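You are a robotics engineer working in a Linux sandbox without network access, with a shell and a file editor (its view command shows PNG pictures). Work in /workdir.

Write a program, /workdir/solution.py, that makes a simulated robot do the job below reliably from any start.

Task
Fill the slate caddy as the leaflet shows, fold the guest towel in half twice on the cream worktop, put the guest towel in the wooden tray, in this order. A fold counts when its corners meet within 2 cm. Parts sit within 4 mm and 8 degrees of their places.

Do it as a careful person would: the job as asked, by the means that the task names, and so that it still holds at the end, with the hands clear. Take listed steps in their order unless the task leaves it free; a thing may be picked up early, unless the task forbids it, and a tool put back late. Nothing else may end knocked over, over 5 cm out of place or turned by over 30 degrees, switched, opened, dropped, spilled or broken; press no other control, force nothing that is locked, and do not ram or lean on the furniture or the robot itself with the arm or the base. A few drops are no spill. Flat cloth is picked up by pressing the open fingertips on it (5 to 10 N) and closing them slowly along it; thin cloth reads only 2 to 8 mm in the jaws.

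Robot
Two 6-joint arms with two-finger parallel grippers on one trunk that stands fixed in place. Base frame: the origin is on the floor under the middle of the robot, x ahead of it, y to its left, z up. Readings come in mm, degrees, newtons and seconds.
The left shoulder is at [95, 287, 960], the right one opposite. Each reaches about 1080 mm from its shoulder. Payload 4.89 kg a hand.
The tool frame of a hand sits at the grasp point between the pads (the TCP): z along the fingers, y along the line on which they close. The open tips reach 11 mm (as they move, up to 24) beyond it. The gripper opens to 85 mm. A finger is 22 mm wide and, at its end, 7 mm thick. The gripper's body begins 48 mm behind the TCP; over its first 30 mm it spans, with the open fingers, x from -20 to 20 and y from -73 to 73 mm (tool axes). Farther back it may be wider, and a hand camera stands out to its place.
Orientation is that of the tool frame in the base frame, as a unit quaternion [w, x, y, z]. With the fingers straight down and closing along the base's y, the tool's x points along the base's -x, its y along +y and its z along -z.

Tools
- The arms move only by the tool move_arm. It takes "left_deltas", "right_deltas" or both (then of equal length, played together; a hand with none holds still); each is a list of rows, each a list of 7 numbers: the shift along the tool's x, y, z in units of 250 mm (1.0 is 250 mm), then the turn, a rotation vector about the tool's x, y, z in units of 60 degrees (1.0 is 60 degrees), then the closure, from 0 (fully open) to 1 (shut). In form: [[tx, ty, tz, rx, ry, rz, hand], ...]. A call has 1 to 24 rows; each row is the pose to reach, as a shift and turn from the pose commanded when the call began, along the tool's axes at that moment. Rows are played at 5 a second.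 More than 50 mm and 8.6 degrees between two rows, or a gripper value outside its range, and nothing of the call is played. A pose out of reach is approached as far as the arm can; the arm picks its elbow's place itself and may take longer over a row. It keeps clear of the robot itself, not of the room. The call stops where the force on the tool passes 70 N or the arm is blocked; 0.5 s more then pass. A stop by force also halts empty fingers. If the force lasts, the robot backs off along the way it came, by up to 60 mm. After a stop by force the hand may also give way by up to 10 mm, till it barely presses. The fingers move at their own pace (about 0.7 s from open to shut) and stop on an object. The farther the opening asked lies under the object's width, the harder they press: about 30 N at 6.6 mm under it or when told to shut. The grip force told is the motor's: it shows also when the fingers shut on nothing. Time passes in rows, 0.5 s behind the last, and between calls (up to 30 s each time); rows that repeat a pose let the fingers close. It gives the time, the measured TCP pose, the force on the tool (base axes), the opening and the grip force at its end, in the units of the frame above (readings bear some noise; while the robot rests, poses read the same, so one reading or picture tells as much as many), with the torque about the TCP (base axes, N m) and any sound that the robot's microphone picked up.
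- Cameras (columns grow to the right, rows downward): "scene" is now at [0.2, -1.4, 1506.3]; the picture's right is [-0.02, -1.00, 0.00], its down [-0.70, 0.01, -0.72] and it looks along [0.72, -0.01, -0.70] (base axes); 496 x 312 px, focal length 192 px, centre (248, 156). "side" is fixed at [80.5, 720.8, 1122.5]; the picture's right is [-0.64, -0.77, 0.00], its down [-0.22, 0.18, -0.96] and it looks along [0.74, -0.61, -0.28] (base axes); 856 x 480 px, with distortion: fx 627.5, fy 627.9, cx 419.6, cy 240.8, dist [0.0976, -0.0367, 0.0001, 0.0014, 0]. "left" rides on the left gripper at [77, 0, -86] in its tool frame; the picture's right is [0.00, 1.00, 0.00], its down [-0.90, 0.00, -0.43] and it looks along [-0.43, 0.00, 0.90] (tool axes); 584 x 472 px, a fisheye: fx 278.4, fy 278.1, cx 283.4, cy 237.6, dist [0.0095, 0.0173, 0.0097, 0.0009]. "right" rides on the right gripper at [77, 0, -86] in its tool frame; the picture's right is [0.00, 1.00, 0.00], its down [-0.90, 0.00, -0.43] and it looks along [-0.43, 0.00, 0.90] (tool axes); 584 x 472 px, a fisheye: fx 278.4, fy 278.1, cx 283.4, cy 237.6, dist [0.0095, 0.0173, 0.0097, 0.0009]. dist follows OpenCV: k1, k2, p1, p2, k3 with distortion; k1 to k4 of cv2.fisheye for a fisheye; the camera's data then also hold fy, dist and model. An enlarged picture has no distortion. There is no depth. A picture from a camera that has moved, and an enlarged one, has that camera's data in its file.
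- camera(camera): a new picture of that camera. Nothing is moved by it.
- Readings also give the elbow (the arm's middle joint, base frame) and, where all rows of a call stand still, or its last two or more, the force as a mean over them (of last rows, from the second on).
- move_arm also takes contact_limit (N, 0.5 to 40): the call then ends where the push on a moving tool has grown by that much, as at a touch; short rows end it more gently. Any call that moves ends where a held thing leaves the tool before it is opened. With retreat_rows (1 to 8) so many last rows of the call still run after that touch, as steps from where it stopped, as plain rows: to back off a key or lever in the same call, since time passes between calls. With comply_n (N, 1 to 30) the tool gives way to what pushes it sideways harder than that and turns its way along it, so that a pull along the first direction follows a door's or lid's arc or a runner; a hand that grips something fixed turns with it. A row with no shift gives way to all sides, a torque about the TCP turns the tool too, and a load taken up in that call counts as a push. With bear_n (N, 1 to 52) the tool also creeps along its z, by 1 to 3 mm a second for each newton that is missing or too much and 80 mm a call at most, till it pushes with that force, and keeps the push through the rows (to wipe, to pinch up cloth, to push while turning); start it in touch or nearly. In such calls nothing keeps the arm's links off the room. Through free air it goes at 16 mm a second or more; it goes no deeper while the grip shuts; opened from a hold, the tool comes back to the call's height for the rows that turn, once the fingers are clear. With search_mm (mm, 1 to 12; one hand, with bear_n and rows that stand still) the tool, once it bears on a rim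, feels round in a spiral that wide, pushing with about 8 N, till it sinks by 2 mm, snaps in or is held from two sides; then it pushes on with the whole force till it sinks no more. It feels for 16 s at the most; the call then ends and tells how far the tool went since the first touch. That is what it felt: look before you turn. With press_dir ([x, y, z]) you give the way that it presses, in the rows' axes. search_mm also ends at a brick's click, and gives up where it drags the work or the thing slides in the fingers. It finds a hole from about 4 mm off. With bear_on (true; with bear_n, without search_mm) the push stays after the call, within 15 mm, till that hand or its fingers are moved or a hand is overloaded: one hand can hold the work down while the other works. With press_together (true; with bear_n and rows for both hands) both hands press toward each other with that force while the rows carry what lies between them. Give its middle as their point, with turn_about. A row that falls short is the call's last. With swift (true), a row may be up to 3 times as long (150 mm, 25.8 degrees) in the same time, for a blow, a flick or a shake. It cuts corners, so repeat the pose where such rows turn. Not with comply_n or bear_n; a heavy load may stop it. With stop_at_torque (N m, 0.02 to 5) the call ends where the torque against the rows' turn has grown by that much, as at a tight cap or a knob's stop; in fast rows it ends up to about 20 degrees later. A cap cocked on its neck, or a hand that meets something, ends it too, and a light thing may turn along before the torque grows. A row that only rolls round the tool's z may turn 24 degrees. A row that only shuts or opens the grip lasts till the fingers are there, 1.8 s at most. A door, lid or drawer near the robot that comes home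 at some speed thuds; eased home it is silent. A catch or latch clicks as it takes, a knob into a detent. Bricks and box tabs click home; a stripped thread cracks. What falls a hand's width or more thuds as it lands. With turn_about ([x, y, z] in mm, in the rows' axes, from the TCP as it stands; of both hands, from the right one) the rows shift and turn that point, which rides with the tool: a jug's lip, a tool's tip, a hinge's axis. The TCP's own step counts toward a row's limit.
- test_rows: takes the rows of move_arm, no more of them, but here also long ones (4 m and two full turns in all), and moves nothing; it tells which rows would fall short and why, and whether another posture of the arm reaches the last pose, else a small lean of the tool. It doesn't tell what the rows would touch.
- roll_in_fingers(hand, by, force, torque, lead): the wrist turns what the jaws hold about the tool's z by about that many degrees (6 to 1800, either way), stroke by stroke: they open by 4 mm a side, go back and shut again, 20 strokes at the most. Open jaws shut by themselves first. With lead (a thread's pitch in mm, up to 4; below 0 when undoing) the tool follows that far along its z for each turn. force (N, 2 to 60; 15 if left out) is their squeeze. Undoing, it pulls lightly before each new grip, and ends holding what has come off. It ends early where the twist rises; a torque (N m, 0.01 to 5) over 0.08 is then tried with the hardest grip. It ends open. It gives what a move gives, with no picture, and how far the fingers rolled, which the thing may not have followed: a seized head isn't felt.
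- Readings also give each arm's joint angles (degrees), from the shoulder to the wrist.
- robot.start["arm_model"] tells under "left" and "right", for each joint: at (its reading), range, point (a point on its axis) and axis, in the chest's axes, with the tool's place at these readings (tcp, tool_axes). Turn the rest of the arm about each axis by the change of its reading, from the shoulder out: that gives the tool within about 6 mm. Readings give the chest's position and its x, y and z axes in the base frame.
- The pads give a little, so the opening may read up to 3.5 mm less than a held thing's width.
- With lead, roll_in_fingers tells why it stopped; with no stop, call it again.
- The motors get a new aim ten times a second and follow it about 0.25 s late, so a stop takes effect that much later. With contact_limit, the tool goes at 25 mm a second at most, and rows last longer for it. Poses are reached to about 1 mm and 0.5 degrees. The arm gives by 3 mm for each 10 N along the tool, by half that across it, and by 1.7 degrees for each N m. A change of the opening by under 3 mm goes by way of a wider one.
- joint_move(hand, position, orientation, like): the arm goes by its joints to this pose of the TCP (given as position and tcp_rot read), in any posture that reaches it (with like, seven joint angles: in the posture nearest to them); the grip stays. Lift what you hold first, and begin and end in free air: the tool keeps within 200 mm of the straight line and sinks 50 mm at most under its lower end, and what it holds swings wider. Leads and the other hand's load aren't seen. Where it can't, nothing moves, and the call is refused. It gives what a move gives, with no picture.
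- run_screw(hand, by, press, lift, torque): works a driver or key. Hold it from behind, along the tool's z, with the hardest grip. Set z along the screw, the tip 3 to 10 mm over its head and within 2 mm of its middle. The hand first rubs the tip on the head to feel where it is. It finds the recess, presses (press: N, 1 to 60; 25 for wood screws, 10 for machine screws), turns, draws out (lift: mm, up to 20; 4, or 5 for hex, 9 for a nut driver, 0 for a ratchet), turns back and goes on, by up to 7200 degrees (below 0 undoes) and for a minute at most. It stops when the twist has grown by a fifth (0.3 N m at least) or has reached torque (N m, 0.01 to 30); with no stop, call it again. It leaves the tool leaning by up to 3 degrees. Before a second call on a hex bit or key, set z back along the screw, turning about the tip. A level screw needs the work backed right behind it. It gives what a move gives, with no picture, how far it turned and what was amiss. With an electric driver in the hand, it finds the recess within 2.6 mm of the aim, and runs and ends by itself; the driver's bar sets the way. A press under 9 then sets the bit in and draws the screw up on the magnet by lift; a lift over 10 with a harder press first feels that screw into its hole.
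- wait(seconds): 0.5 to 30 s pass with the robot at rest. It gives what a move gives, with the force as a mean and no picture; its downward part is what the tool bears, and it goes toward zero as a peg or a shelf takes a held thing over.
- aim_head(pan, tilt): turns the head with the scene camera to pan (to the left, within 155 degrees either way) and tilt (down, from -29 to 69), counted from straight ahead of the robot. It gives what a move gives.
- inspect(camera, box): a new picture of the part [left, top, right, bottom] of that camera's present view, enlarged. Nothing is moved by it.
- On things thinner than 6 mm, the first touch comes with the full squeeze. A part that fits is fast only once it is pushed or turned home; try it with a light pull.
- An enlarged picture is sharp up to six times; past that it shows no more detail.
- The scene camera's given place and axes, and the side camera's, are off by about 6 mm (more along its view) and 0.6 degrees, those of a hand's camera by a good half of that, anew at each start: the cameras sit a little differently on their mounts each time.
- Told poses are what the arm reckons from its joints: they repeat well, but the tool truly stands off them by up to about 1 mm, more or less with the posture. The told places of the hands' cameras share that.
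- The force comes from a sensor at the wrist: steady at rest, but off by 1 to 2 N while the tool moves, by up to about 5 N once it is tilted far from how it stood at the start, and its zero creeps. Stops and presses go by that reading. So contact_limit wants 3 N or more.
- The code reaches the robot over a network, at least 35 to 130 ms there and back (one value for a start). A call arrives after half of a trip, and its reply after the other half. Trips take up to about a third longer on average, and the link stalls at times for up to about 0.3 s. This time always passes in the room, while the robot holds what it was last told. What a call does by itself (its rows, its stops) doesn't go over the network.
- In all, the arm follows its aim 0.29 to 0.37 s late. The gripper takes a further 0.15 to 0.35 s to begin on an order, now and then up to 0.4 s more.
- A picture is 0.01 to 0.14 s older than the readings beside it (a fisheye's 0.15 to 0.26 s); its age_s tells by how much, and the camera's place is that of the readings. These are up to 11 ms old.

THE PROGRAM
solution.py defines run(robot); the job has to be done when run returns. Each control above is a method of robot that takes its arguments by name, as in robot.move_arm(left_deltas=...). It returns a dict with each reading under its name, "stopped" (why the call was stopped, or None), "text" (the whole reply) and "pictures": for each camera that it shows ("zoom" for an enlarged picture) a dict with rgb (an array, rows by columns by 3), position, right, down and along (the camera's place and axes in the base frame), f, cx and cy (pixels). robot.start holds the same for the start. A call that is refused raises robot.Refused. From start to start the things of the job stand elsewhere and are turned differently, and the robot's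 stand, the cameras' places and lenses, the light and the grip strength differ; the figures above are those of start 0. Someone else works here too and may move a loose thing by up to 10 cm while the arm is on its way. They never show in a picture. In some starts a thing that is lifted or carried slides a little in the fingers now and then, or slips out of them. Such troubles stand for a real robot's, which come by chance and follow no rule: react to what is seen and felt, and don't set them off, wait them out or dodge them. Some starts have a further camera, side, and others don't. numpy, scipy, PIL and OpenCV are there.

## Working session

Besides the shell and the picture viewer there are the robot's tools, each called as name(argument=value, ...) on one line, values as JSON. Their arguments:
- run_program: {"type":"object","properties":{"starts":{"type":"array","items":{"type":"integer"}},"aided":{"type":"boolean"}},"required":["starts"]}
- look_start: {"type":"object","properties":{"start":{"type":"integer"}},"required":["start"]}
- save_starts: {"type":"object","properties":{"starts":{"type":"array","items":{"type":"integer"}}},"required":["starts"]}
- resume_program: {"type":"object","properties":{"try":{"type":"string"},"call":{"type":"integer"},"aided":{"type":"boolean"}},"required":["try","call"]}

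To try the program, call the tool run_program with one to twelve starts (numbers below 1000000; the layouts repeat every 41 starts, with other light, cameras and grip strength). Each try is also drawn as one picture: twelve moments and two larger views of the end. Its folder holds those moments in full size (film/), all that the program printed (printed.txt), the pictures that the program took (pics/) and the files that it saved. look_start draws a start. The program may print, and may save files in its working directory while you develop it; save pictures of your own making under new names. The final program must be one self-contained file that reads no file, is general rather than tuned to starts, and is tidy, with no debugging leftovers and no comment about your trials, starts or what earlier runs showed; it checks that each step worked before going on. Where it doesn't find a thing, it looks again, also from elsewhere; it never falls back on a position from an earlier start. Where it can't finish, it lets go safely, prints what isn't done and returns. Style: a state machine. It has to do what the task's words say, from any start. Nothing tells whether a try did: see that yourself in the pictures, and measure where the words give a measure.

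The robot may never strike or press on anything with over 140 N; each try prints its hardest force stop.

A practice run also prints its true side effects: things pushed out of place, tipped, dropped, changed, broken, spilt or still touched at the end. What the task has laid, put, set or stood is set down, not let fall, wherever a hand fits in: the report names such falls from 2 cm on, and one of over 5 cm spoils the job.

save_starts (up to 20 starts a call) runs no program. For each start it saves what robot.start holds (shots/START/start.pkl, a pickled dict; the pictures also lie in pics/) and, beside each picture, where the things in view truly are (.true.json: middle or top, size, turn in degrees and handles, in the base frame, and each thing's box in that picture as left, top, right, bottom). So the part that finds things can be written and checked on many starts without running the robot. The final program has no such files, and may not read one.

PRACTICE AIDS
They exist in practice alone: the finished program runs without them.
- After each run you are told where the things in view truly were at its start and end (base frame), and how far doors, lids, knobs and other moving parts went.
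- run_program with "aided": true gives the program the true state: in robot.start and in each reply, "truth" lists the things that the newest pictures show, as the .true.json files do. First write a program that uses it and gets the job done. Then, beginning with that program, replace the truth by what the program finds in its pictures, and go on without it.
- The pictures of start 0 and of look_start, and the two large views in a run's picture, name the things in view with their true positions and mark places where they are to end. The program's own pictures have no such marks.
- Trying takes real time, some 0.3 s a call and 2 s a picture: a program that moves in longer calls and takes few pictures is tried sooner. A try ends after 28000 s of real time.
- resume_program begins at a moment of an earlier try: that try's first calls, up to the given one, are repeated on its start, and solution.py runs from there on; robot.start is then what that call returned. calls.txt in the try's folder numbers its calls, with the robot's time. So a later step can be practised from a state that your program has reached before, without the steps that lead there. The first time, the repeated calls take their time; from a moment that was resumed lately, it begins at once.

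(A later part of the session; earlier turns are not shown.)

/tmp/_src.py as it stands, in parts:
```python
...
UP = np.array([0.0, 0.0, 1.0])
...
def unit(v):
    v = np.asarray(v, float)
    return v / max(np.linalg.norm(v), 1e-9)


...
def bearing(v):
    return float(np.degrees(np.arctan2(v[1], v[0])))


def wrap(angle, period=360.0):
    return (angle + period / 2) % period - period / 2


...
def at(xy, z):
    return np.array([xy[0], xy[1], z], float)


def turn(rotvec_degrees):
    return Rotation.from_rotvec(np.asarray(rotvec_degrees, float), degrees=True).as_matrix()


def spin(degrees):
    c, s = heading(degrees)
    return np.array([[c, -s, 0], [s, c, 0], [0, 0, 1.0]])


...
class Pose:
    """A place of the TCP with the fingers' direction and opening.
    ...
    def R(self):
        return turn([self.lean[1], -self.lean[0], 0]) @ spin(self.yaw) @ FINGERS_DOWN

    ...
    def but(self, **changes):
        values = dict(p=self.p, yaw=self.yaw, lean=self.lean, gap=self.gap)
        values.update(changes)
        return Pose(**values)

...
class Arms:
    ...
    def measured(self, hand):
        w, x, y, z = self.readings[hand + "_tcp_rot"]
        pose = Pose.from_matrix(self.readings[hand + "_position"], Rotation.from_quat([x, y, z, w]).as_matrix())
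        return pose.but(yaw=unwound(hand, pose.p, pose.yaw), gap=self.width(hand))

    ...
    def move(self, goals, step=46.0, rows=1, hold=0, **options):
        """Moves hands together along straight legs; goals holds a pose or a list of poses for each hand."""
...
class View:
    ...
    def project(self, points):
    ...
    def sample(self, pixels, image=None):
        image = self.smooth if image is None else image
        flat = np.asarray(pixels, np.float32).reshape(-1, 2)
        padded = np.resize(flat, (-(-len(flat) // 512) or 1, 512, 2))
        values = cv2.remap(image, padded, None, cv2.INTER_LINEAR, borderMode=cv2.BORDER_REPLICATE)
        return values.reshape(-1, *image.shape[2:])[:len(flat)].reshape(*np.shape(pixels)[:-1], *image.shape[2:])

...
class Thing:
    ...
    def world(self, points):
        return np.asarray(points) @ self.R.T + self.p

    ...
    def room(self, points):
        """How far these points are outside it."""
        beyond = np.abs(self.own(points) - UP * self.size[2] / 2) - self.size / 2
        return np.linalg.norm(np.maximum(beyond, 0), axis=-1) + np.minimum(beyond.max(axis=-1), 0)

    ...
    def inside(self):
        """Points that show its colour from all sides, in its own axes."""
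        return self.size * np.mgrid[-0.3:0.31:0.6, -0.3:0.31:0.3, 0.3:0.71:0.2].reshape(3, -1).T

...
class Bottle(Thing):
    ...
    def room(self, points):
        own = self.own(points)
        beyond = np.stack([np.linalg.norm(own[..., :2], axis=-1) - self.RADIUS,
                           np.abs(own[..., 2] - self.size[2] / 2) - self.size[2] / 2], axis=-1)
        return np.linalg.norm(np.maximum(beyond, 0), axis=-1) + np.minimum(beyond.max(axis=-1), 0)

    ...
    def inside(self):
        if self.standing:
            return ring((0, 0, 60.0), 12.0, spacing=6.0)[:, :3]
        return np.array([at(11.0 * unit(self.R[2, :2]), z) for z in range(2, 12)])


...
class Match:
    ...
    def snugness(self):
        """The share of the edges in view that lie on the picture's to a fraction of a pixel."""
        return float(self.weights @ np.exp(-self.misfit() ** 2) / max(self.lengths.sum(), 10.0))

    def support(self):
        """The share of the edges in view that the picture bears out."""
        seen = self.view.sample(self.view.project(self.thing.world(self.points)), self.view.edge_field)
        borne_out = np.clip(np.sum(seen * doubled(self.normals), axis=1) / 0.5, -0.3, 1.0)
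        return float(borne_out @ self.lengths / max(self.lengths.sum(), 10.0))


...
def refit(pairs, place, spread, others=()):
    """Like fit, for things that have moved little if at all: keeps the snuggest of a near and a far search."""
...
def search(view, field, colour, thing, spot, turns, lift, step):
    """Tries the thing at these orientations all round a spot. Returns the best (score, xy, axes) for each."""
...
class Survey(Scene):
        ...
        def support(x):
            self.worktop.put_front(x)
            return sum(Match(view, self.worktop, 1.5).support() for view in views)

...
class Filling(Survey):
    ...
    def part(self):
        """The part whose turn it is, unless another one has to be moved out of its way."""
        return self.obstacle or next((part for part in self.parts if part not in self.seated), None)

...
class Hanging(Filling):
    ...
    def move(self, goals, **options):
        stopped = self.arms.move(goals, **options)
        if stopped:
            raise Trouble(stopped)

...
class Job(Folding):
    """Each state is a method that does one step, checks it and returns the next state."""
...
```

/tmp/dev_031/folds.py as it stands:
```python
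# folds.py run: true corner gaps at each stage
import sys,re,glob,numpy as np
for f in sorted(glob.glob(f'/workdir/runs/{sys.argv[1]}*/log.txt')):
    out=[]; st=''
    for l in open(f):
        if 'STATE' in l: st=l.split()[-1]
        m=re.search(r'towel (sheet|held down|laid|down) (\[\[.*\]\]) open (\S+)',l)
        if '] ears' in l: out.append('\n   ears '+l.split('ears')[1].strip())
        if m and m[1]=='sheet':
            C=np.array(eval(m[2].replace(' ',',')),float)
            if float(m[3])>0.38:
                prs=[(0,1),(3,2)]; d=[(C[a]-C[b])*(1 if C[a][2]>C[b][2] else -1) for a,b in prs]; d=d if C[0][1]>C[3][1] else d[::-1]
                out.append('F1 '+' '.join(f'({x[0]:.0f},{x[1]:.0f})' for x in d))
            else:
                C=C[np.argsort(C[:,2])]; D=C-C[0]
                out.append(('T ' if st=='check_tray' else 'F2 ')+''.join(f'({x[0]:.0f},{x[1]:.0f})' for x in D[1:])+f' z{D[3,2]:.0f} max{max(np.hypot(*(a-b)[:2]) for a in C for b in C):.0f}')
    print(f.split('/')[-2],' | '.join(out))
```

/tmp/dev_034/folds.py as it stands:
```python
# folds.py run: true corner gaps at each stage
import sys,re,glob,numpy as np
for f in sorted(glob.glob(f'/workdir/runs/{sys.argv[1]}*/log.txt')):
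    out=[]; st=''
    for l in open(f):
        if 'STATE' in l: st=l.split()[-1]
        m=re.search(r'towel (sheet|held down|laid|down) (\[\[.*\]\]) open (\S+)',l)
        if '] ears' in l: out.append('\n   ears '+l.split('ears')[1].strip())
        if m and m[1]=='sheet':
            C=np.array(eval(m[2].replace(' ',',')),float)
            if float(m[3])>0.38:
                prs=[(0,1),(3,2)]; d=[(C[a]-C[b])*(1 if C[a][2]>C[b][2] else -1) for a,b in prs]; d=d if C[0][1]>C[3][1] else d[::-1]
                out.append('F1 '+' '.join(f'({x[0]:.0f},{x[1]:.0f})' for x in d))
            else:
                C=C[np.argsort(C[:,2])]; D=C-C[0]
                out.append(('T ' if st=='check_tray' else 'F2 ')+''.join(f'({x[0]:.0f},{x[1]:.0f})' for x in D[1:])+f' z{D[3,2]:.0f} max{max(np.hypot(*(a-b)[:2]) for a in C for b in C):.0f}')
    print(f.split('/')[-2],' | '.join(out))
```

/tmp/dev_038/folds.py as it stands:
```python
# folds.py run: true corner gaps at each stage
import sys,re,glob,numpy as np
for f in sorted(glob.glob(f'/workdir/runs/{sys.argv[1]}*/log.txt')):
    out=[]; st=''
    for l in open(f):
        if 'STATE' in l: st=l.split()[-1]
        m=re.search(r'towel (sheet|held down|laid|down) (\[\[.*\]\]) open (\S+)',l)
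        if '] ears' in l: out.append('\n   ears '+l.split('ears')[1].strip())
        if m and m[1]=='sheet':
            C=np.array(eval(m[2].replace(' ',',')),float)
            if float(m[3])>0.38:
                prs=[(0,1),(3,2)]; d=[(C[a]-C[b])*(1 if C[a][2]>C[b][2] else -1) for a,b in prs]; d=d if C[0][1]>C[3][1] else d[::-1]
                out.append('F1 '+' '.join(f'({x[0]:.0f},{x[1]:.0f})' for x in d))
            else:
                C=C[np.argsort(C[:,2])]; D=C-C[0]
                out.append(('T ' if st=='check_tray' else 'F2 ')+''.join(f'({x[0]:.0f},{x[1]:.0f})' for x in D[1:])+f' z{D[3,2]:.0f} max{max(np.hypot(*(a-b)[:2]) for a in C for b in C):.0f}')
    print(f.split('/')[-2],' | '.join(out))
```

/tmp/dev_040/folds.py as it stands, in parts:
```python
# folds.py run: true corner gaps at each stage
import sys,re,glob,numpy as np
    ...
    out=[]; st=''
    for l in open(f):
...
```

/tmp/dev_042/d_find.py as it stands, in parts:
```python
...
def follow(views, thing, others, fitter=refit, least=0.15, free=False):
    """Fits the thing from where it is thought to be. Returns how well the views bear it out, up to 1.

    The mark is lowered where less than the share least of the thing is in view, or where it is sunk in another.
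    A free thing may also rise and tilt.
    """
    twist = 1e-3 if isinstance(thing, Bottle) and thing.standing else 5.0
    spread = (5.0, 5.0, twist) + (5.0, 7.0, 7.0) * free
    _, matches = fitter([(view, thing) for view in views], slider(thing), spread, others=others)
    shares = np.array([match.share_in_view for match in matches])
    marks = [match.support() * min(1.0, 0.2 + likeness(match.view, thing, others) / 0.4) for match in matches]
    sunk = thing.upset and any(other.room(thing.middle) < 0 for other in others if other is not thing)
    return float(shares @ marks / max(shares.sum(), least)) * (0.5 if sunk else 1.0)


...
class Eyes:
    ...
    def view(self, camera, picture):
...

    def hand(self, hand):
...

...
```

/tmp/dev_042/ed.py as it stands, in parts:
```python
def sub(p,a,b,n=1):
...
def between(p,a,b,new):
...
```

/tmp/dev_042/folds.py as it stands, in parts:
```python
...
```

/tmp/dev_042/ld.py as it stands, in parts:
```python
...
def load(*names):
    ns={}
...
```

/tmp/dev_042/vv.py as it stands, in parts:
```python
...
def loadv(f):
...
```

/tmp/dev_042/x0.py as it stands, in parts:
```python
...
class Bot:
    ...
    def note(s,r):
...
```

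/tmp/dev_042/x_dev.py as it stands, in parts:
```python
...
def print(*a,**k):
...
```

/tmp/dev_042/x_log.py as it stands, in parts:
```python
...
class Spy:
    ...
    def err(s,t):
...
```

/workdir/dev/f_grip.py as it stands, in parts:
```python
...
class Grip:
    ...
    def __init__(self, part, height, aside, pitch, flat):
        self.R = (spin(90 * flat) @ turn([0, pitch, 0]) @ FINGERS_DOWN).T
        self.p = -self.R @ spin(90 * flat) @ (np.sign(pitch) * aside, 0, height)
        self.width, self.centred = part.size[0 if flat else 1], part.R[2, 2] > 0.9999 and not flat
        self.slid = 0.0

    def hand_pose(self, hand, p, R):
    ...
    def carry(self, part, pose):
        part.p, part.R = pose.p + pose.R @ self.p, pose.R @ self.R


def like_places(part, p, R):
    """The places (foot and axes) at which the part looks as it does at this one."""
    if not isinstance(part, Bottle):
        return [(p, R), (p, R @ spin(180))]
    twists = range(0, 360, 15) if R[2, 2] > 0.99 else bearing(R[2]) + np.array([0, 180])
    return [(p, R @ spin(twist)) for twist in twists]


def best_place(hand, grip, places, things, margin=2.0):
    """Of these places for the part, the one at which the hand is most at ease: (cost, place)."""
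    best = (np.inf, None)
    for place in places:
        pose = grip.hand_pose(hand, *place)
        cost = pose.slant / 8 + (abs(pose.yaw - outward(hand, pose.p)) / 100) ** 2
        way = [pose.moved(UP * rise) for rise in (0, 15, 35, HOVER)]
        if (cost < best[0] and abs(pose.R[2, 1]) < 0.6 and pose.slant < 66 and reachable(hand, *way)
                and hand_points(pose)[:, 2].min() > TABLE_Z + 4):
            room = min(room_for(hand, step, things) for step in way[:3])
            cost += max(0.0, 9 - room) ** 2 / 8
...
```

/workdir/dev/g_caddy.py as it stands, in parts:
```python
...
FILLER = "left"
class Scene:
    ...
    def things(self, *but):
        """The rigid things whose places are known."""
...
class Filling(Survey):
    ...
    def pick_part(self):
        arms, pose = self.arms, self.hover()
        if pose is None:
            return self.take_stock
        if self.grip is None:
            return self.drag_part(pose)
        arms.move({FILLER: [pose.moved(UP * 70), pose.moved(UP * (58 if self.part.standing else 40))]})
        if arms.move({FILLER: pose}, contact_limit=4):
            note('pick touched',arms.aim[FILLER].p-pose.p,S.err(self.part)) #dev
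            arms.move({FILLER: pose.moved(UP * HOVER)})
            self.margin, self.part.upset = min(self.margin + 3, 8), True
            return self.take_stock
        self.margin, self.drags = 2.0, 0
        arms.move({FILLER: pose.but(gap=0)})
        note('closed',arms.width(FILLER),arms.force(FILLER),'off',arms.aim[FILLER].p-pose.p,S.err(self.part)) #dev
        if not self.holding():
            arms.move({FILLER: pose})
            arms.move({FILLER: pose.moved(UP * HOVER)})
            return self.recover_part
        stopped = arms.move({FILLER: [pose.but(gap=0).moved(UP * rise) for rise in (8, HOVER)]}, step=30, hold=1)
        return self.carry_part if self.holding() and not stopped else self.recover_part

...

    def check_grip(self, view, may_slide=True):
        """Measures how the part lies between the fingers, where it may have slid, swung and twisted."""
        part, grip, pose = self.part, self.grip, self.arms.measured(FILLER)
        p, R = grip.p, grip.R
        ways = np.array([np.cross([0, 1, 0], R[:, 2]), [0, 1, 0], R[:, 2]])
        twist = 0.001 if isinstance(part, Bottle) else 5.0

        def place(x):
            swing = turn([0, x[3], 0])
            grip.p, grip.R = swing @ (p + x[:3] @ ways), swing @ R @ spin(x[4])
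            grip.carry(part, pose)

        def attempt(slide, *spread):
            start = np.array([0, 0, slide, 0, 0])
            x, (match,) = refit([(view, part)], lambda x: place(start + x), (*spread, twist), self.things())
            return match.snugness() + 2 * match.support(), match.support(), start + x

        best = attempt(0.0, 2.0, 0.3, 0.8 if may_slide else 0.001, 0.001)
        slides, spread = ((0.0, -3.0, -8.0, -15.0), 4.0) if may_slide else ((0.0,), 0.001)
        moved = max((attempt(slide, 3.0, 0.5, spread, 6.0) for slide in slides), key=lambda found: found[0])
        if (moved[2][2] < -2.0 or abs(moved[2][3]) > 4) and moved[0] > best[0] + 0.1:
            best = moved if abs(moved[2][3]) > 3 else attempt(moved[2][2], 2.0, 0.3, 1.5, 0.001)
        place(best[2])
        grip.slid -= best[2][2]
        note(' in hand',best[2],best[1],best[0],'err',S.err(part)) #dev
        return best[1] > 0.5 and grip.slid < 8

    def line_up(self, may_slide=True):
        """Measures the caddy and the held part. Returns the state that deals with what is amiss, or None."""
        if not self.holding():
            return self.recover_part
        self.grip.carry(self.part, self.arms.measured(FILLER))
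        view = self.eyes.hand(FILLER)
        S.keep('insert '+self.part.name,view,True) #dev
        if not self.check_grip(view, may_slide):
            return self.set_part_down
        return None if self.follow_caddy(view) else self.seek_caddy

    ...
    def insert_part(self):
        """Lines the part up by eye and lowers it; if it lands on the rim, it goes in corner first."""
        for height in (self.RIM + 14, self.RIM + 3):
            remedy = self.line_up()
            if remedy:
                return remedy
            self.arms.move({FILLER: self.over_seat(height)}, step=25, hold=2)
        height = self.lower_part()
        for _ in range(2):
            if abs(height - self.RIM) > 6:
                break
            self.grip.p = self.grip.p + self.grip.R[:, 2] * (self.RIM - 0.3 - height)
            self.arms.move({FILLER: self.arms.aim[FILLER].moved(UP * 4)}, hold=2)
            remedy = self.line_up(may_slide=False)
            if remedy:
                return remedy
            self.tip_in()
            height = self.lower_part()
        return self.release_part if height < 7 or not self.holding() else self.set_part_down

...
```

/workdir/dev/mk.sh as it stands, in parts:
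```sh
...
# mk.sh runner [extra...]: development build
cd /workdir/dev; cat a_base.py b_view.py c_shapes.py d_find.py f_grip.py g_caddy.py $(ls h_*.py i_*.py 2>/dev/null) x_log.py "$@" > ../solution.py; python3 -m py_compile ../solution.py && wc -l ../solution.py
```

View /workdir/out/m.png

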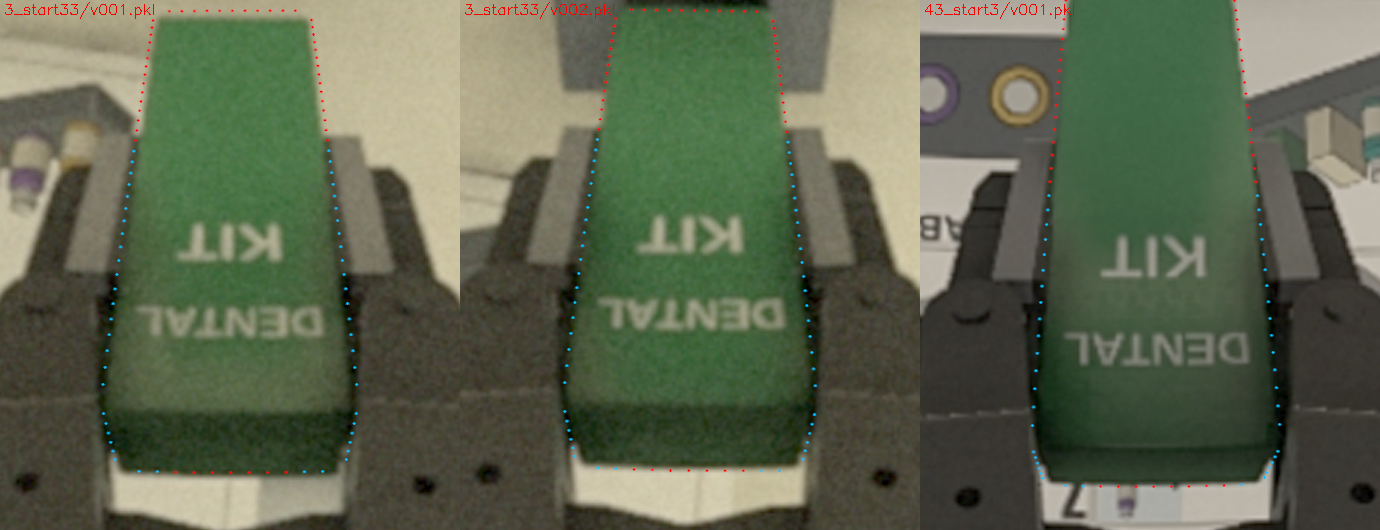

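```bash
cd /workdir; cat > /tmp/ih2.py <<'E'
from vv import *
from multiprocessing import Pool
TN={'soap':'guest soap','dental kit':'dental kit'}
def one(f):
    d=pickle.load(open(f,'rb'))
    if not d['tag'].startswith('insert '): return
    out=[]
    for mode in (0,1):
        v,T,d=loadv(f); name=d['tag'][7:]; part=T[name]
        t=d['truth'].get(TN.get(name,'mini '+name)); e0=part.middle-t['centre']
        if abs(e0[2])>2 or t['tilt']>1 or part.p[2]<772: return
        if mode: v.screens=[]
        pose=Pose(**d['aim']['left']); R=pose.R.T@part.R; p=pose.R.T@(part.p-pose.p)
        ways = np.array([np.cross([0, 1, 0], R[:, 2]), [0, 1, 0], R[:, 2]])
        twist = 0.001 if isinstance(part, Bottle) else 5.0
        def place(x):
            swing = turn([0, x[3], 0]); part.p,part.R=pose.p+pose.R@swing @ (p + x[:3] @ ways), pose.R@swing @ R @ spin(x[4])
        def attempt(slide,*spread):
            start = np.array([0, 0, slide, 0, 0])
            x, (match,) = refit([(v, part)], lambda x: place(start + x), (*spread, twist), list(T.values()))
            return match.snugness() + 2 * match.support(), match.support(), start + x
        best = attempt(0.0, 2.0, 0.3, 0.8, 0.001); b0=best
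        moved = max((attempt(s, 3.0, 0.5, 4.0, 6.0) for s in (0.0, -3.0, -8.0, -15.0)), key=lambda found: found[0])
        false=(moved[2][2] < -2.0 or abs(moved[2][3]) > 4) and moved[0] > best[0] + 0.1
        place(best[2]); foot=np.array(t['centre'])-UP*part.size[2]/2; e=(part.p-foot)@pose.R
        out.append((false,e[0]/max(0.3,np.hypot(*pose.R[:2,0])),e[1],best[1],wrap(bearing(part.R[:,1])-t['yaw'],180)))
    return name if name in TN else 'bottle',out
if __name__=='__main__':
    with Pool(8) as P: res=[r for r in P.map(one,sorted(glob.glob('/workdir/runs/04[0123]_*/v*.pkl'))) if r]
    for k in ('dental kit','soap','bottle'):
        a=np.array([o for n,o in res if n==k],float)
        for m in (0,1): print(k,len(a),'screens' if not m else 'none','false',a[:,m,0].sum(),'ex',a[:,m,1].mean().round(2),a[:,m,1].std().round(2),'ey',a[:,m,2].mean().round(2),a[:,m,2].std().round(2),'support',np.sort(a[:,m,3])[:3].round(2),'yaw',a[:,m,4].std().round(2))
E
nproc; time OMP_NUM_THREADS=1 dev/py /tmp/ih2.py
```

```text
2
dental kit 71 screens false 12.0 ex -0.42 0.55 ey -0.19 0.44 support [0.8  0.8  0.81] yaw 0.83
dental kit 71 none false 7.0 ex -0.65 0.9 ey -0.17 0.47 support [0.88 0.89 0.89] yaw 1.01
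soap 56 screens false 3.0 ex -0.27 0.62 ey -0.05 0.55 support [0.79 0.8  0.81] yaw 0.53
soap 56 none false 0.0 ex -0.34 0.6 ey -0.07 0.57 support [0.82 0.85 0.85] yaw 0.58
bottle 183 screens false 0.0 ex 0.18 0.56 ey -0.11 0.55 support [0.81 0.81 0.82] yaw 51.49
bottle 183 none false 0.0 ex 0.19 0.56 ey -0.11 0.56 support [0.78 0.81 0.81] yaw 51.49
real	1m9.795s
user	2m11.292s
sys	0m3.517s
```

```bash
cd /workdir/dev; python3 - <<'E'
from ed import *
f='g_caddy.py'
between(f,'    def check_grip(self','    def line_up(self','''    def check_grip(self, view, touched=False):
        """Measures how the part lies between the fingers; one that has slid or touched may also have swung."""
        part, grip, pose = self.part, self.grip, self.arms.measured(FILLER)
        if not touched:
            grip.follow_slide(view, pose)
        p, R = grip.p, grip.R
        ways = np.array([np.cross([0, 1, 0], R[:, 2]), [0, 1, 0], R[:, 2]])
        twist = 0.001 if isinstance(part, Bottle) else 5.0

        def place(x):
            swing = turn([0, x[3], 0])
            grip.p, grip.R = swing @ (p + x[:3] @ ways), swing @ R @ spin(x[4])
            grip.carry(part, pose)

        def attempt(swing):
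            spread = (2.0, 0.3, 0.001 if touched else 0.6, swing, twist)
            x, (match,) = refit([(view, part)], place, spread, self.things())
            return match.snugness() + 2 * match.support(), match.support(), x

        merit, support, x = attempt(0.001)
        if touched or grip.slid > 1.5:
            swung = attempt(6.0)
            if abs(swung[2][3]) > 3 and swung[0] > merit + 0.1:
                merit, support, x = swung
        place(x)
        note(' in hand',x,support,'slid',grip.slid,'err',S.err(part)) #dev
        return support > 0.5 and grip.slid < 11

''')
sub(f,'def line_up(self, may_slide=True):','def line_up(self, touched=False):')
sub(f,'self.check_grip(view, may_slide)','self.check_grip(view, touched)')
sub(f,'self.line_up(may_slide=False)','self.line_up(touched=True)')
sub(f,'''            return self.recover_part
        stopped = arms.move({FILLER: [pose.but(gap=0).moved(UP * rise)''','''            return self.recover_part
        self.grip.note_marks(self.part, self.eyes.hand(FILLER), arms.measured(FILLER))
        stopped = arms.move({FILLER: [pose.but(gap=0).moved(UP * rise)''')
f='f_grip.py'
sub(f,'''        self.slid = 0.0
''','''        self.slid, self.side, self.first_marks = 0.0, None, None
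''')
sub(f,'''        part.p, part.R = pose.p + pose.R @ self.p, pose.R @ self.R
''','''        part.p, part.R = pose.p + pose.R @ self.p, pose.R @ self.R

    def marks(self, view, pose, slid):
        """How the brightness changes up the side of the part that faces the hand's camera, had it slid so far."""
        points = pose.p + (self.side - slid * self.R[:, 2]) @ pose.R.T
        return unit(np.diff(np.log(view.sample(view.project(points)).sum(axis=2) + 30), axis=1).ravel())

    def note_marks(self, part, view, pose):
        facing = unit(at(self.R[0], 0))
        depth = 0.9 * part.RADIUS if isinstance(part, Bottle) else np.abs(facing) @ part.size / 2
        aside, height = np.mgrid[-0.3 * self.width:0.3 * self.width:0.7, 20:part.size[2] - 4:0.7][..., None]
        self.side = self.p + (depth * facing + aside * self.R[1] + height * UP) @ self.R.T
        self.first_marks = self.marks(view, pose, 0.0)

    def follow_slide(self, view, pose):
        """Finds how far the part's print has slid along the fingers since it was gripped."""
        likeness, slid = max((self.first_marks @ self.marks(view, pose, slid), slid) for slid in np.arange(-3, 20, 0.25))
        note('  marks',likeness,slid) #dev
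        if likeness > 0.4:
            self.p, self.slid = self.p - (slid - self.slid) * self.R[:, 2], slid
''')
sub('d_find.py','''    sunk = thing.upset and any(other.room(thing.middle) < 0 for other in others if other is not thing)
''','''    core = thing.world(np.vstack([thing.inside(), UP * thing.size[2] / 2]))
    sunk = not thing.large and any(other.room(core).min() < -2 for other in others if other is not thing)
''')
E
sed -i 's/likeness, slid = max((self.first/score, slid = max((self.first/; s/note(.  marks.,likeness,slid)/note("  marks",score,slid)/; s/if likeness > 0.4:/if score > 0.4:/' f_grip.py
cat r_caddy.py; cat > r_caddy.py <<'E'

STOP=('examine_towel',); T_MAX=600
def run(robot):
    global S
    S=Spy(robot); J=Job(S); S.job=J
    J.run(); note('end',time.time()-S.t0)
E
cd ..; dev/mk.sh r_caddy.py; cat dev/h_cloth.py | sed -n '1,159p'
```

```text
def run(robot):
    global S
    S=Spy(robot); J=Filling(S); S.job=J
    state=J.survey
    for _ in range(70):
        if not state: break
        if state.__name__ in('take_stock','seek_caddy','stand_part','lost_part','survey'): note('STATE',state.__name__)
        try: state=state()
        except Exception: note('EXC',traceback.format_exc()); break
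    note('end',time.time()-S.t0)
2711 ../solution.py


# ----------------------------------------------------------------------------
# Seeing the towel
# ----------------------------------------------------------------------------

TOWEL_WIDTH = 272.0
LEVEL = np.eye(3)[:2]


def cloth_pixels(view):
    """The pixels that show the towel; bluish grey counts only beside its full colour."""
    tinted = view.coloured("towel")
    core = tinted & (view.tints[..., :2] @ unit(TINTS["towel"]) > 0.37)
    return grown(tinted & grown(grown(core, -1), 3), 1)


def straight_line(points):
    """The middle and the direction, from first to last, of a line through these points, and their scatter about it."""
    middle = points.mean(axis=0)
    _, spreads, axes = np.linalg.svd(points - middle, full_matrices=False)
    return middle, axes[0] * np.sign(axes[0] @ (points[-1] - points[0])), spreads[1] / np.sqrt(len(points))


def crossing(first, second):
    """Where two lines meet; each is given by a point and a direction."""
    steps = np.linalg.lstsq(np.column_stack([first[1], -second[1]]), second[0] - first[0], rcond=None)[0]
    return first[0] + steps[0] * first[1]


class Corner:
    """A point of an outline with the two edges that leave it, and how far each runs straight."""

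    def __init__(self, p, edges, lengths):
        self.p, self.edges, self.lengths = p, np.array(edges), np.array(lengths)

    @property
    def angle(self):
        return np.degrees(np.arccos(np.clip(self.edges[0] @ self.edges[1], -1, 1)))

    @property
    def inward(self):
        return unit(self.edges.sum(axis=0))


class Outline:
    """The outline of the largest patch of a mask, as it falls on a plane; it has a point for each mm."""

    def __init__(self, view, mask, origin, axes):
        self.eye, self.origin, self.axes = view.origin, np.array(origin, float), np.array(axes)
        contours, _ = cv2.findContours(mask.astype(np.uint8), cv2.RETR_EXTERNAL, cv2.CHAIN_APPROX_NONE)
        pixels = max(contours, key=cv2.contourArea, default=np.zeros((1, 1, 2)))[:, 0].astype(float)
        if len(pixels) < 100:
            raise Trouble("the towel is not in view")
        rays, normal = view.rays(ndimage.gaussian_filter1d(pixels, 1.0, axis=0, mode="wrap")), np.cross(*self.axes)
        depths = np.clip((self.origin - self.eye) @ normal / (rays @ normal), 50, 2000)
        flat = (self.eye + rays * depths[:, None] - self.origin) @ self.axes.T
        self.area = cv2.contourArea(flat.astype(np.float32), oriented=True)
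        flat, self.area = flat[::1 if self.area > 0 else -1], abs(self.area)
        lengths = np.cumsum(np.linalg.norm(flat - np.roll(flat, 1, axis=0), axis=1))
        self.flat = np.column_stack([np.interp(np.arange(lengths[-1]), lengths, values, period=lengths[-1])
                                     for values in flat.T])
        self.points = self.origin + self.flat @ self.axes
        self.clear = view.shows(view.project(self.points), 5.0) & ~hidden(view, self.points, None, ())

    def run(self, index, first, last):
        """The indices from first to last, counted along the outline from this index."""
        return (index + np.arange(first, last, np.sign(last - first))) % len(self.flat)

    def tips(self, scale, widest):
        """The indices at which the outline, taken at this scale, is pointed, with an angle under widest."""
        ahead, behind = (np.roll(self.flat, shift, axis=0) - self.flat for shift in (-scale, scale))
        angles = np.degrees(np.arctan2(behind[:, 1], behind[:, 0]) - np.arctan2(ahead[:, 1], ahead[:, 0])) % 360
        sharpest = ndimage.minimum_filter1d(angles, 2 * scale + 1, mode="wrap")
        return [index for index in np.flatnonzero((angles == sharpest) & (angles < widest)) if self.clear[index]]

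    def tip(self, index, scale):
        """The outline's point at this index with the chords that leave it."""
        ends = self.points[(index + np.array([scale, -scale])) % len(self.flat)]
        return Corner(self.points[index], [unit(end - self.points[index]) for end in ends], (scale, scale))

    def corner(self, index, longest):
        """Where the straight stretches on both sides of a tip meet."""
        lines = []
        for way in (1, -1):
            for length in range(longest, 10, -4):
                run = self.run(index, 3 * way, length * way)
                middle, edge, scatter = straight_line(self.flat[run])
                if scatter < 0.6 and self.clear[run].all():
                    break
            lines.append((middle, edge, length))
        _, edges, lengths = map(np.array, zip(*lines))
        p = crossing(*lines)
        p = p if dist(p, self.flat[index]) < 6 else self.flat[index]
        return Corner(self.origin + p @ self.axes, edges @ self.axes, lengths)

    def flat_corners(self):
        """The square corners with long straight edges."""
        corners = [self.corner(index, 44) for index in self.tips(20, 125)]
        return [corner for corner in corners if 76 < corner.angle < 108 and corner.lengths.min() > 30]

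    def corner_near(self, xy, reach, longest=44):
        """The square corner that is nearest to this place, or None."""
        corners = [self.corner(index, longest) for index in self.tips(20, 125)]
        return min((corner for corner in corners if dist(corner.p[:2], xy) < reach),
                   key=lambda corner: dist(corner.p[:2], xy), default=None)


def lying_outline(view, z):
    return Outline(view, cloth_pixels(view) & view.past_arms(80.0), UP * z, LEVEL)


def is_hem(left, right):
    """Whether a short edge runs straight between these corners and faces the robot."""
    along = unit(left.p - right.p)
    return (abs(dist(left.p, right.p) - TOWEL_WIDTH - 3) < 14 and along[1] > 0.75
            and min((right.edges @ along).max(), (left.edges @ -along).max()) > 0.97
            and min(left.inward[0], right.inward[0]) > 0)


def hanging_outline(view, top, facing=None):
    """The outline on an upright plane through top, which faces the camera unless another way is given."""
    facing = unit((top - view.origin)[:2]) if facing is None else facing
    mask = cloth_pixels(view)
    labels, _ = ndimage.label(mask)
    pixels = view.project(top + np.mgrid[-40:41:10, -40:41:10, -300:-100:10].reshape(3, -1).T)
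    seen = view.sample(pixels[view.shows(pixels)].round(), labels.astype(np.float32)).astype(int)
    return Outline(view, mask & (labels == np.bincount(seen[seen > 0], minlength=1).argmax()), top,
                   [at(across(facing), 0), UP])


class Flap:
    """A corner that stands out from the hanging towel: its place p and the direction of its lower edge."""

    def __init__(self, eyes, corners):
        rays = [unit(corner.p - eye) for eye, corner in zip(eyes, corners)]
        steps = np.linalg.lstsq(np.column_stack([rays[0], -rays[1]]), eyes[1] - eyes[0], rcond=None)[0]
        ends = [eye + step * ray for eye, step, ray in zip(eyes, steps, rays)]
        self.p, self.doubt = np.mean(ends, axis=0), dist(*ends)
        lower = [min(corner.edges, key=lambda edge: edge[2]) for corner in corners]
        edge = np.cross(*(np.cross(ray, edge) for ray, edge in zip(rays, lower)))
        self.edge = unit(edge * (edge @ lower[0]))

    def fits_under(self, top, deepest):
        """Whether it hangs far enough under top for the hands to draw the cloth taut, and no deeper than this."""
        depth, aside = top[2] - self.p[2], dist(top[:2], self.p[:2])
        return self.doubt < 10 and 185 < depth < deepest and aside < 150 and self.edge[2] > -0.68


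def side_corners(outline, top):
    """The sharp corners at the sides of the hanging towel, about as far below its top as its short edge is long."""
    corners = []
    for index in outline.tips(12, 135):
        corner = outline.corner(index, 28)
        low, high = np.argsort(corner.edges[:, 2])
        if (120 < top[2] - corner.p[2] < 330 and corner.angle < 122 and corner.edges[high, 2] > 0.6
                and -0.8 < corner.edges[low, 2] < 0.4 and corner.lengths[low] > 12):
            corners.append(corner)
    return corners
```

run_program(starts=[3,4,9,11,22,33], aided=true)

```text
start 3: the program ran to its end; ended at 202 s after 129 calls; force stops 0; side effects: none; picture: runs/044_start3/film.png
truly, at the start (base frame, mm): slate caddy middle [844.0, 64.0, 753.0], turned -94.0 degrees; mini shampoo middle [722.0, 154.0, 780.0], turned 134.0 degrees; mini conditioner middle [760.0, 229.0, 780.0], turned 160.0 degrees; mini lotion middle [665.0, 252.0, 780.0], turned 143.0 degrees; mini shower gel middle [649.0, 387.0, 780.0], turned -124.0 degrees; guest soap middle [948.0, 362.0, 770.0], turned -130.0 degrees; dental kit middle [742.0, 360.0, 782.0], turned -39.0 degrees; guest towel middle [829.0, -149.0, 762.0], its own corners [[830.0, -58.0, 743.0], [794.0, -192.0, 743.0], [808.0, -278.0, 748.0], [888.0, -78.0, 744.0]], 26% lying open; cream worktop top [955.0, -100.0, 740.0], turned -90.0 degrees; towel tray top [770.0, -435.0, 746.0], turned -90.0 degrees; wooden tray middle [770.0, -435.0, 751.0], turned -90.0 degrees
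truly, at the end (base frame, mm): slate caddy middle [844.0, 64.0, 753.0], turned -94.0 degrees; mini shampoo middle [735.0, 72.0, 786.0], turned 130.0 degrees; mini conditioner middle [778.0, 69.0, 786.0], turned 141.0 degrees; mini lotion middle [823.0, 67.0, 786.0], turned 124.0 degrees; mini shower gel middle [866.0, 63.0, 786.0], turned -159.0 degrees; guest soap middle [909.0, 59.0, 776.0], turned -94.0 degrees; dental kit middle [955.0, 56.0, 788.0], turned -95.0 degrees; guest towel middle [829.0, -149.0, 762.0], its own corners [[830.0, -58.0, 743.0], [794.0, -192.0, 743.0], [808.0, -278.0, 748.0], [888.0, -78.0, 744.0]], 26% lying open; cream worktop top [955.0, -100.0, 740.0], turned -90.0 degrees; towel tray top [770.0, -435.0, 746.0], turned -90.0 degrees

start 4: the program ran to its end; ended at 189 s after 129 calls; force stops 0; side effects: none; picture: runs/044_start4/film.png
truly, at the start (base frame, mm): slate caddy middle [760.0, 241.0, 753.0], turned -99.0 degrees; mini shampoo middle [743.0, 537.0, 780.0], turned 57.0 degrees; mini conditioner middle [727.0, 596.0, 780.0], turned -145.0 degrees; mini lotion middle [920.0, 449.0, 780.0], turned -66.0 degrees; mini shower gel middle [785.0, 404.0, 780.0], turned -120.0 degrees; guest soap middle [699.0, 376.0, 770.0], turned -136.0 degrees; dental kit middle [857.0, 388.0, 782.0], turned -133.0 degrees; guest towel middle [797.0, 33.0, 761.0], its own corners [[800.0, 125.0, 743.0], [758.0, -7.0, 743.0], [785.0, -109.0, 763.0], [862.0, 99.0, 744.0]], 27% lying open; cream worktop top [955.0, 0.0, 740.0], turned -90.0 degrees; towel tray top [770.0, -335.0, 746.0], turned -90.0 degrees; wooden tray middle [770.0, -335.0, 751.0], turned -90.0 degrees
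truly, at the end (base frame, mm): slate caddy middle [760.0, 241.0, 753.0], turned -99.0 degrees; mini shampoo middle [652.0, 258.0, 786.0], turned 34.0 degrees; mini conditioner middle [695.0, 252.0, 786.0], turned 146.0 degrees; mini lotion middle [739.0, 245.0, 786.0], turned -90.0 degrees; mini shower gel middle [783.0, 238.0, 786.0], turned -144.0 degrees; guest soap middle [825.0, 232.0, 776.0], turned -98.0 degrees; dental kit middle [870.0, 224.0, 788.0], turned -99.0 degrees; guest towel middle [797.0, 33.0, 761.0], its own corners [[800.0, 125.0, 743.0], [758.0, -7.0, 743.0], [785.0, -109.0, 763.0], [862.0, 99.0, 744.0]], 27% lying open; cream worktop top [955.0, 0.0, 740.0], turned -90.0 degrees; towel tray top [770.0, -335.0, 746.0], turned -90.0 degrees

start 9: the program ran to its end; ended at 253 s after 168 calls; force stops 0; side effects: none; picture: runs/044_start9/film.png
truly, at the start (base frame, mm): slate caddy middle [778.0, 229.0, 753.0], turned 88.0 degrees; mini shampoo middle [940.0, 436.0, 780.0], turned 70.0 degrees; mini conditioner middle [693.0, 522.0, 780.0], turned -79.0 degrees; mini lotion middle [776.0, 335.0, 780.0], turned -47.0 degrees; mini shower gel middle [834.0, 493.0, 780.0], turned 15.0 degrees; guest soap middle [670.0, 443.0, 770.0], turned -32.0 degrees; dental kit middle [681.0, 317.0, 782.0], turned 142.0 degrees; guest towel middle [789.0, -63.0, 761.0], its own corners [[842.0, 8.0, 743.0], [734.0, -73.0, 743.0], [695.0, -152.0, 749.0], [874.0, -42.0, 744.0]], 26% lying open; cream worktop top [955.0, 0.0, 740.0], turned -90.0 degrees; towel tray top [770.0, -335.0, 746.0], turned -90.0 degrees; wooden tray middle [770.0, -335.0, 751.0], turned -90.0 degrees
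truly, at the end (base frame, mm): slate caddy middle [778.0, 229.0, 753.0], turned 88.0 degrees; mini shampoo middle [889.0, 225.0, 786.0], turned 54.0 degrees; mini conditioner middle [844.0, 227.0, 786.0], turned -128.0 degrees; mini lotion middle [801.0, 228.0, 786.0], turned -49.0 degrees; mini shower gel middle [756.0, 230.0, 786.0], turned -2.0 degrees; guest soap middle [713.0, 231.0, 776.0], turned -92.0 degrees; dental kit middle [668.0, 232.0, 788.0], turned 88.0 degrees; guest towel middle [789.0, -63.0, 761.0], its own corners [[842.0, 8.0, 743.0], [734.0, -73.0, 743.0], [695.0, -152.0, 749.0], [874.0, -42.0, 744.0]], 26% lying open; cream worktop top [955.0, 0.0, 740.0], turned -90.0 degrees; towel tray top [770.0, -335.0, 746.0], turned -90.0 degrees
carry_part: stopped in row 12 (left hand): the held thing left the tool; the commanded pose is now the measured one

start 11: the program ran to its end; ended at 220 s after 147 calls; force stops 0; side effects: none; picture: runs/044_start11/film.png
truly, at the start (base frame, mm): slate caddy middle [874.0, 134.0, 753.0], turned 73.0 degrees; mini shampoo middle [969.0, 391.0, 780.0], turned -163.0 degrees; mini conditioner middle [714.0, 283.0, 780.0], turned -98.0 degrees; mini lotion middle [826.0, 435.0, 780.0], turned -119.0 degrees; mini shower gel middle [832.0, 258.0, 780.0], turned -31.0 degrees; guest soap middle [914.0, 276.0, 770.0], turned -2.0 degrees; dental kit middle [818.0, 347.0, 782.0], turned -152.0 degrees; guest towel middle [805.0, -170.0, 762.0], its own corners [[823.0, -87.0, 743.0], [763.0, -207.0, 743.0], [763.0, -294.0, 750.0], [872.0, -113.0, 744.0]], 26% lying open; cream worktop top [1005.0, -100.0, 740.0], turned -90.0 degrees; towel tray top [820.0, -435.0, 746.0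], turned -90.0 degrees
truly, at the end (base frame, mm): slate caddy middle [874.0, 134.0, 753.0], turned 73.0 degrees; mini shampoo middle [979.0, 102.0, 786.0], turned 179.0 degrees; mini conditioner middle [937.0, 115.0, 786.0], turned -115.0 degrees; mini lotion middle [896.0, 128.0, 786.0], turned -151.0 degrees; mini shower gel middle [853.0, 141.0, 786.0], turned -48.0 degrees; guest soap middle [811.0, 154.0, 776.0], turned -107.0 degrees; dental kit middle [768.0, 167.0, 788.0], turned -107.0 degrees; guest towel middle [805.0, -170.0, 762.0], its own corners [[823.0, -87.0, 743.0], [763.0, -207.0, 743.0], [763.0, -294.0, 750.0], [872.0, -113.0, 744.0]], 26% lying open; cream worktop top [1005.0, -100.0, 740.0], turned -90.0 degrees; towel tray top [820.0, -435.0, 746.0], turned -90.0 degrees

start 22: the program ran to its end; ended at 198 s after 135 calls; force stops 0; side effects: none; picture: runs/044_start22/film.png
truly, at the start (base frame, mm): slate caddy middle [849.0, 155.0, 753.0], turned 57.0 degrees; mini shampoo middle [787.0, 319.0, 780.0], turned 6.0 degrees; mini conditioner middle [783.0, 399.0, 780.0], turned -155.0 degrees; mini lotion middle [641.0, 297.0, 780.0], turned -75.0 degrees; mini shower gel middle [838.0, 455.0, 780.0], turned -163.0 degrees; guest soap middle [899.0, 460.0, 770.0], turned 171.0 degrees; dental kit middle [952.0, 342.0, 782.0], turned -152.0 degrees; guest towel middle [758.0, -118.0, 761.0], its own corners [[801.0, -34.0, 743.0], [706.0, -136.0, 743.0], [679.0, -221.0, 749.0], [843.0, -84.0, 744.0]], 26% lying open; cream worktop top [955.0, -100.0, 740.0], turned -90.0 degrees; towel tray top [770.0, -435.0, 746.0], turned -90.0 degrees
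truly, at the end (base frame, mm): slate caddy middle [848.0, 155.0, 753.0], turned 58.0 degrees; mini shampoo middle [940.0, 97.0, 786.0], turned -12.0 degrees; mini conditioner middle [904.0, 119.0, 786.0], turned 173.0 degrees; mini lotion middle [866.0, 144.0, 786.0], turned -95.0 degrees; mini shower gel middle [829.0, 167.0, 786.0], turned 165.0 degrees; guest soap middle [793.0, 190.0, 776.0], turned 57.0 degrees; dental kit middle [753.0, 215.0, 788.0], turned -123.0 degrees; guest towel middle [758.0, -118.0, 761.0], its own corners [[801.0, -34.0, 743.0], [706.0, -136.0, 743.0], [679.0, -221.0, 749.0], [843.0, -84.0, 744.0]], 26% lying open; cream worktop top [955.0, -100.0, 740.0], turned -90.0 degrees; towel tray top [770.0, -435.0, 746.0], turned -90.0 degrees

start 33: the program ran to its end; ended at 195 s after 129 calls; force stops 0; side effects: none; picture: runs/044_start33/film.png
truly, at the start (base frame, mm): slate caddy middle [865.0, 250.0, 753.0], turned -85.0 degrees; mini shampoo middle [781.0, 453.0, 780.0], turned 115.0 degrees; mini conditioner middle [769.0, 70.0, 780.0], turned -31.0 degrees; mini lotion middle [776.0, 146.0, 780.0], turned -9.0 degrees; mini shower gel middle [936.0, 355.0, 780.0], turned 176.0 degrees; guest soap middle [868.0, 430.0, 770.0], turned -156.0 degrees; dental kit middle [808.0, 390.0, 782.0], turned -166.0 degrees; guest towel middle [870.0, -55.0, 762.0], its own corners [[890.0, 27.0, 743.0], [831.0, -94.0, 743.0], [830.0, -177.0, 747.0], [937.0, 4.0, 744.0]], 26% lying open; cream worktop top [1005.0, -50.0, 740.0], turned -90.0 degrees; towel tray top [820.0, -385.0, 746.0], turned -90.0 degrees; wooden tray middle [820.0, -385.0, 751.0], turned -90.0 degrees
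truly, at the end (base frame, mm): slate caddy middle [865.0, 250.0, 753.0], turned -85.0 degrees; mini shampoo middle [757.0, 240.0, 786.0], turned 90.0 degrees; mini conditioner middle [799.0, 244.0, 786.0], turned -26.0 degrees; mini lotion middle [844.0, 248.0, 786.0], turned 10.0 degrees; mini shower gel middle [887.0, 251.0, 786.0], turned -180.0 degrees; guest soap middle [930.0, 255.0, 776.0], turned -86.0 degrees; dental kit middle [977.0, 259.0, 788.0], turned -85.0 degrees; guest towel middle [870.0, -55.0, 762.0], its own corners [[890.0, 27.0, 743.0], [831.0, -94.0, 743.0], [830.0, -177.0, 747.0], [937.0, 4.0, 744.0]], 26% lying open; cream worktop top [1005.0, -50.0, 740.0], turned -90.0 degrees; towel tray top [820.0, -385.0, 746.0], turned -90.0 degrees
```

```bash
cd /workdir; python3 - <<'E'
import re,glob,numpy as np
for f in sorted(glob.glob('/workdir/runs/044_*/log.txt')):
    o=[]; sc=[]; rim=[]
    for l in open(f):
        m=re.search(r'plan (dental kit|soap|shower gel|lotion|conditioner|shampoo)',l)
        if m: p=m.group(1)
        m=re.search(r'marks (\S+) (\S+)',l)
        if m: sc.append((float(m.group(1)),p[:3]))
        m=re.search(r'slid (\S+) err e\[(\S+) (\S+) (\S+)\]',l)
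        if m and (abs(float(m.group(1)))>0.3 or abs(float(m.group(4)))>1.5): o.append((p[:3],float(m.group(1)),float(m.group(4))))
        m=re.search(r'\] down \[\S+ \S+ (\S+)\]',l)
        if m and float(m.group(1))>7: rim.append((p[:3],m.group(1)))
    print(f[14:26],'scores',sorted(sc)[:3],'slides',o,'rim',rim)
E
grep -c "set_part_down" runs/044_*/log.txt; python3 dev/folds.py 040
```

```text
044_start11/ scores [(0.81, 'sha'), (0.85, 'sha'), (0.9, 'lot')] slides [('den', 4.0, 0.53), ('den', 4.25, -0.03), ('soa', -1.0, 0.86), ('soa', -0.5, 0.45), ('sha', -0.5, -0.2)] rim []
044_start22/ scores [(0.54, 'soa'), (0.68, 'soa'), (0.77, 'lot')] slides [('soa', 1.5, -1.57), ('soa', 5.0, -5.25), ('soa', 5.0, -0.49), ('sho', 0.75, -1.22), ('sho', 0.75, -0.71), ('lot', 4.75, -1.12), ('lot', 4.5, -0.34), ('con', 0.5, -0.13)] rim [('soa', '14.8')]
044_start3/l scores [(0.86, 'lot'), (0.91, 'sho'), (0.92, 'den')] slides [('sho', -0.5, 0.01), ('lot', 1.25, -1.84)] rim []
044_start33/ scores [(0.72, 'lot'), (0.74, 'lot'), (0.82, 'sha')] slides [('soa', -0.5, 0.12), ('soa', -0.75, 0.42), ('sho', 0.5, -1.38), ('lot', 0.75, -0.72), ('sha', -0.5, -0.2)] rim []
044_start4/l scores [(0.73, 'sha'), (0.75, 'sha'), (0.79, 'con')] slides [('den', -0.5, 0.48), ('soa', -0.5, -0.6), ('soa', -0.5, 0.38), ('con', 0.5, -1.12), ('con', 0.5, -0.38), ('sha', 0.75, -0.37)] rim []
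044_start9/l scores [(0.83, 'soa'), (0.87, 'soa'), (0.89, 'con')] slides [('den', -0.5, 0.41), ('den', 3.0, 1.3), ('soa', 15.5, 0.25), ('soa', 15.2, -0.27), ('sho', -0.5, 0.36)] rim []
runs/044_start11/log.txt:0
runs/044_start22/log.txt:0
runs/044_start3/log.txt:0
runs/044_start33/log.txt:0
runs/044_start4/log.txt:0
runs/044_start9/log.txt:1
040_start15 
040_start19 F1 (-3,-2) (2,0) | F1 (-3,-2) (0,0) | F2 (-3,-2)(7,-2)(0,-5) z23 max10 | T (-2,-2)(6,-3)(-7,-21) z18 max22
040_start24 F1 (0,-2) (0,1) | F1 (0,-2) (0,1) | F2 (0,-2)(8,1)(2,-7) z21 max10 | T (2,-3)(10,0)(-6,-18) z18 max24
040_start27 F1 (-6,-5) (0,-1) | F1 (-6,-4) (0,-1) | F2 (-5,-5)(5,-3)(3,-12) z21 max12 | T (-4,-4)(6,-1)(2,-14) z18 max14
040_start29 F1 (2,-1) (-0,-0) | F1 (1,-1) (-4,1) | F2 (1,-1)(4,2)(-2,-10) z25 max13 | T (5,-1)(8,3)(-2,-13) z20 max19
040_start30 F1 (-1,-3) (1,1) | F1 (-1,-3) (0,1) | F2 (-1,-2)(5,0)(-1,-9) z23 max11 | F1 (-3,1) (-3,4) | F1 (-3,2) (-4,4) | F2 (-3,2)(1,5)(-3,-6) z22 max12 | T (-3,1)(3,5)(-1,-7) z20 max13
040_start32 F1 (2,-1) (-1,4) | F1 (1,0) (-2,4) | F2 (1,0)(4,3)(-2,-6) z23 max11 | T (2,-3)(3,0)(-5,-15) z17 max17
040_start35 
040_start36 
040_start38 F1 (-3,-1) (0,1) | F1 (-3,-1) (0,2) | F2 (-4,-1)(3,3)(0,-6) z22 max9 | T (-3,-5)(5,3)(-1,-11) z18 max15
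040_start39 F1 (-1,-1) (-1,2) | F1 (-1,-1) (-1,2) | F2 (-1,-1)(7,-3)(3,-7) z24 max8 | T (2,-1)(9,-4)(-5,-20) z17 max21
040_start7 F1 (-2,0) (0,5) | F1 (-3,0) (0,5) | F2 (-2,0)(0,5)(-7,-4) z21 max11 | T (-1,-2)(4,3)(-7,-13) z17 max19
```

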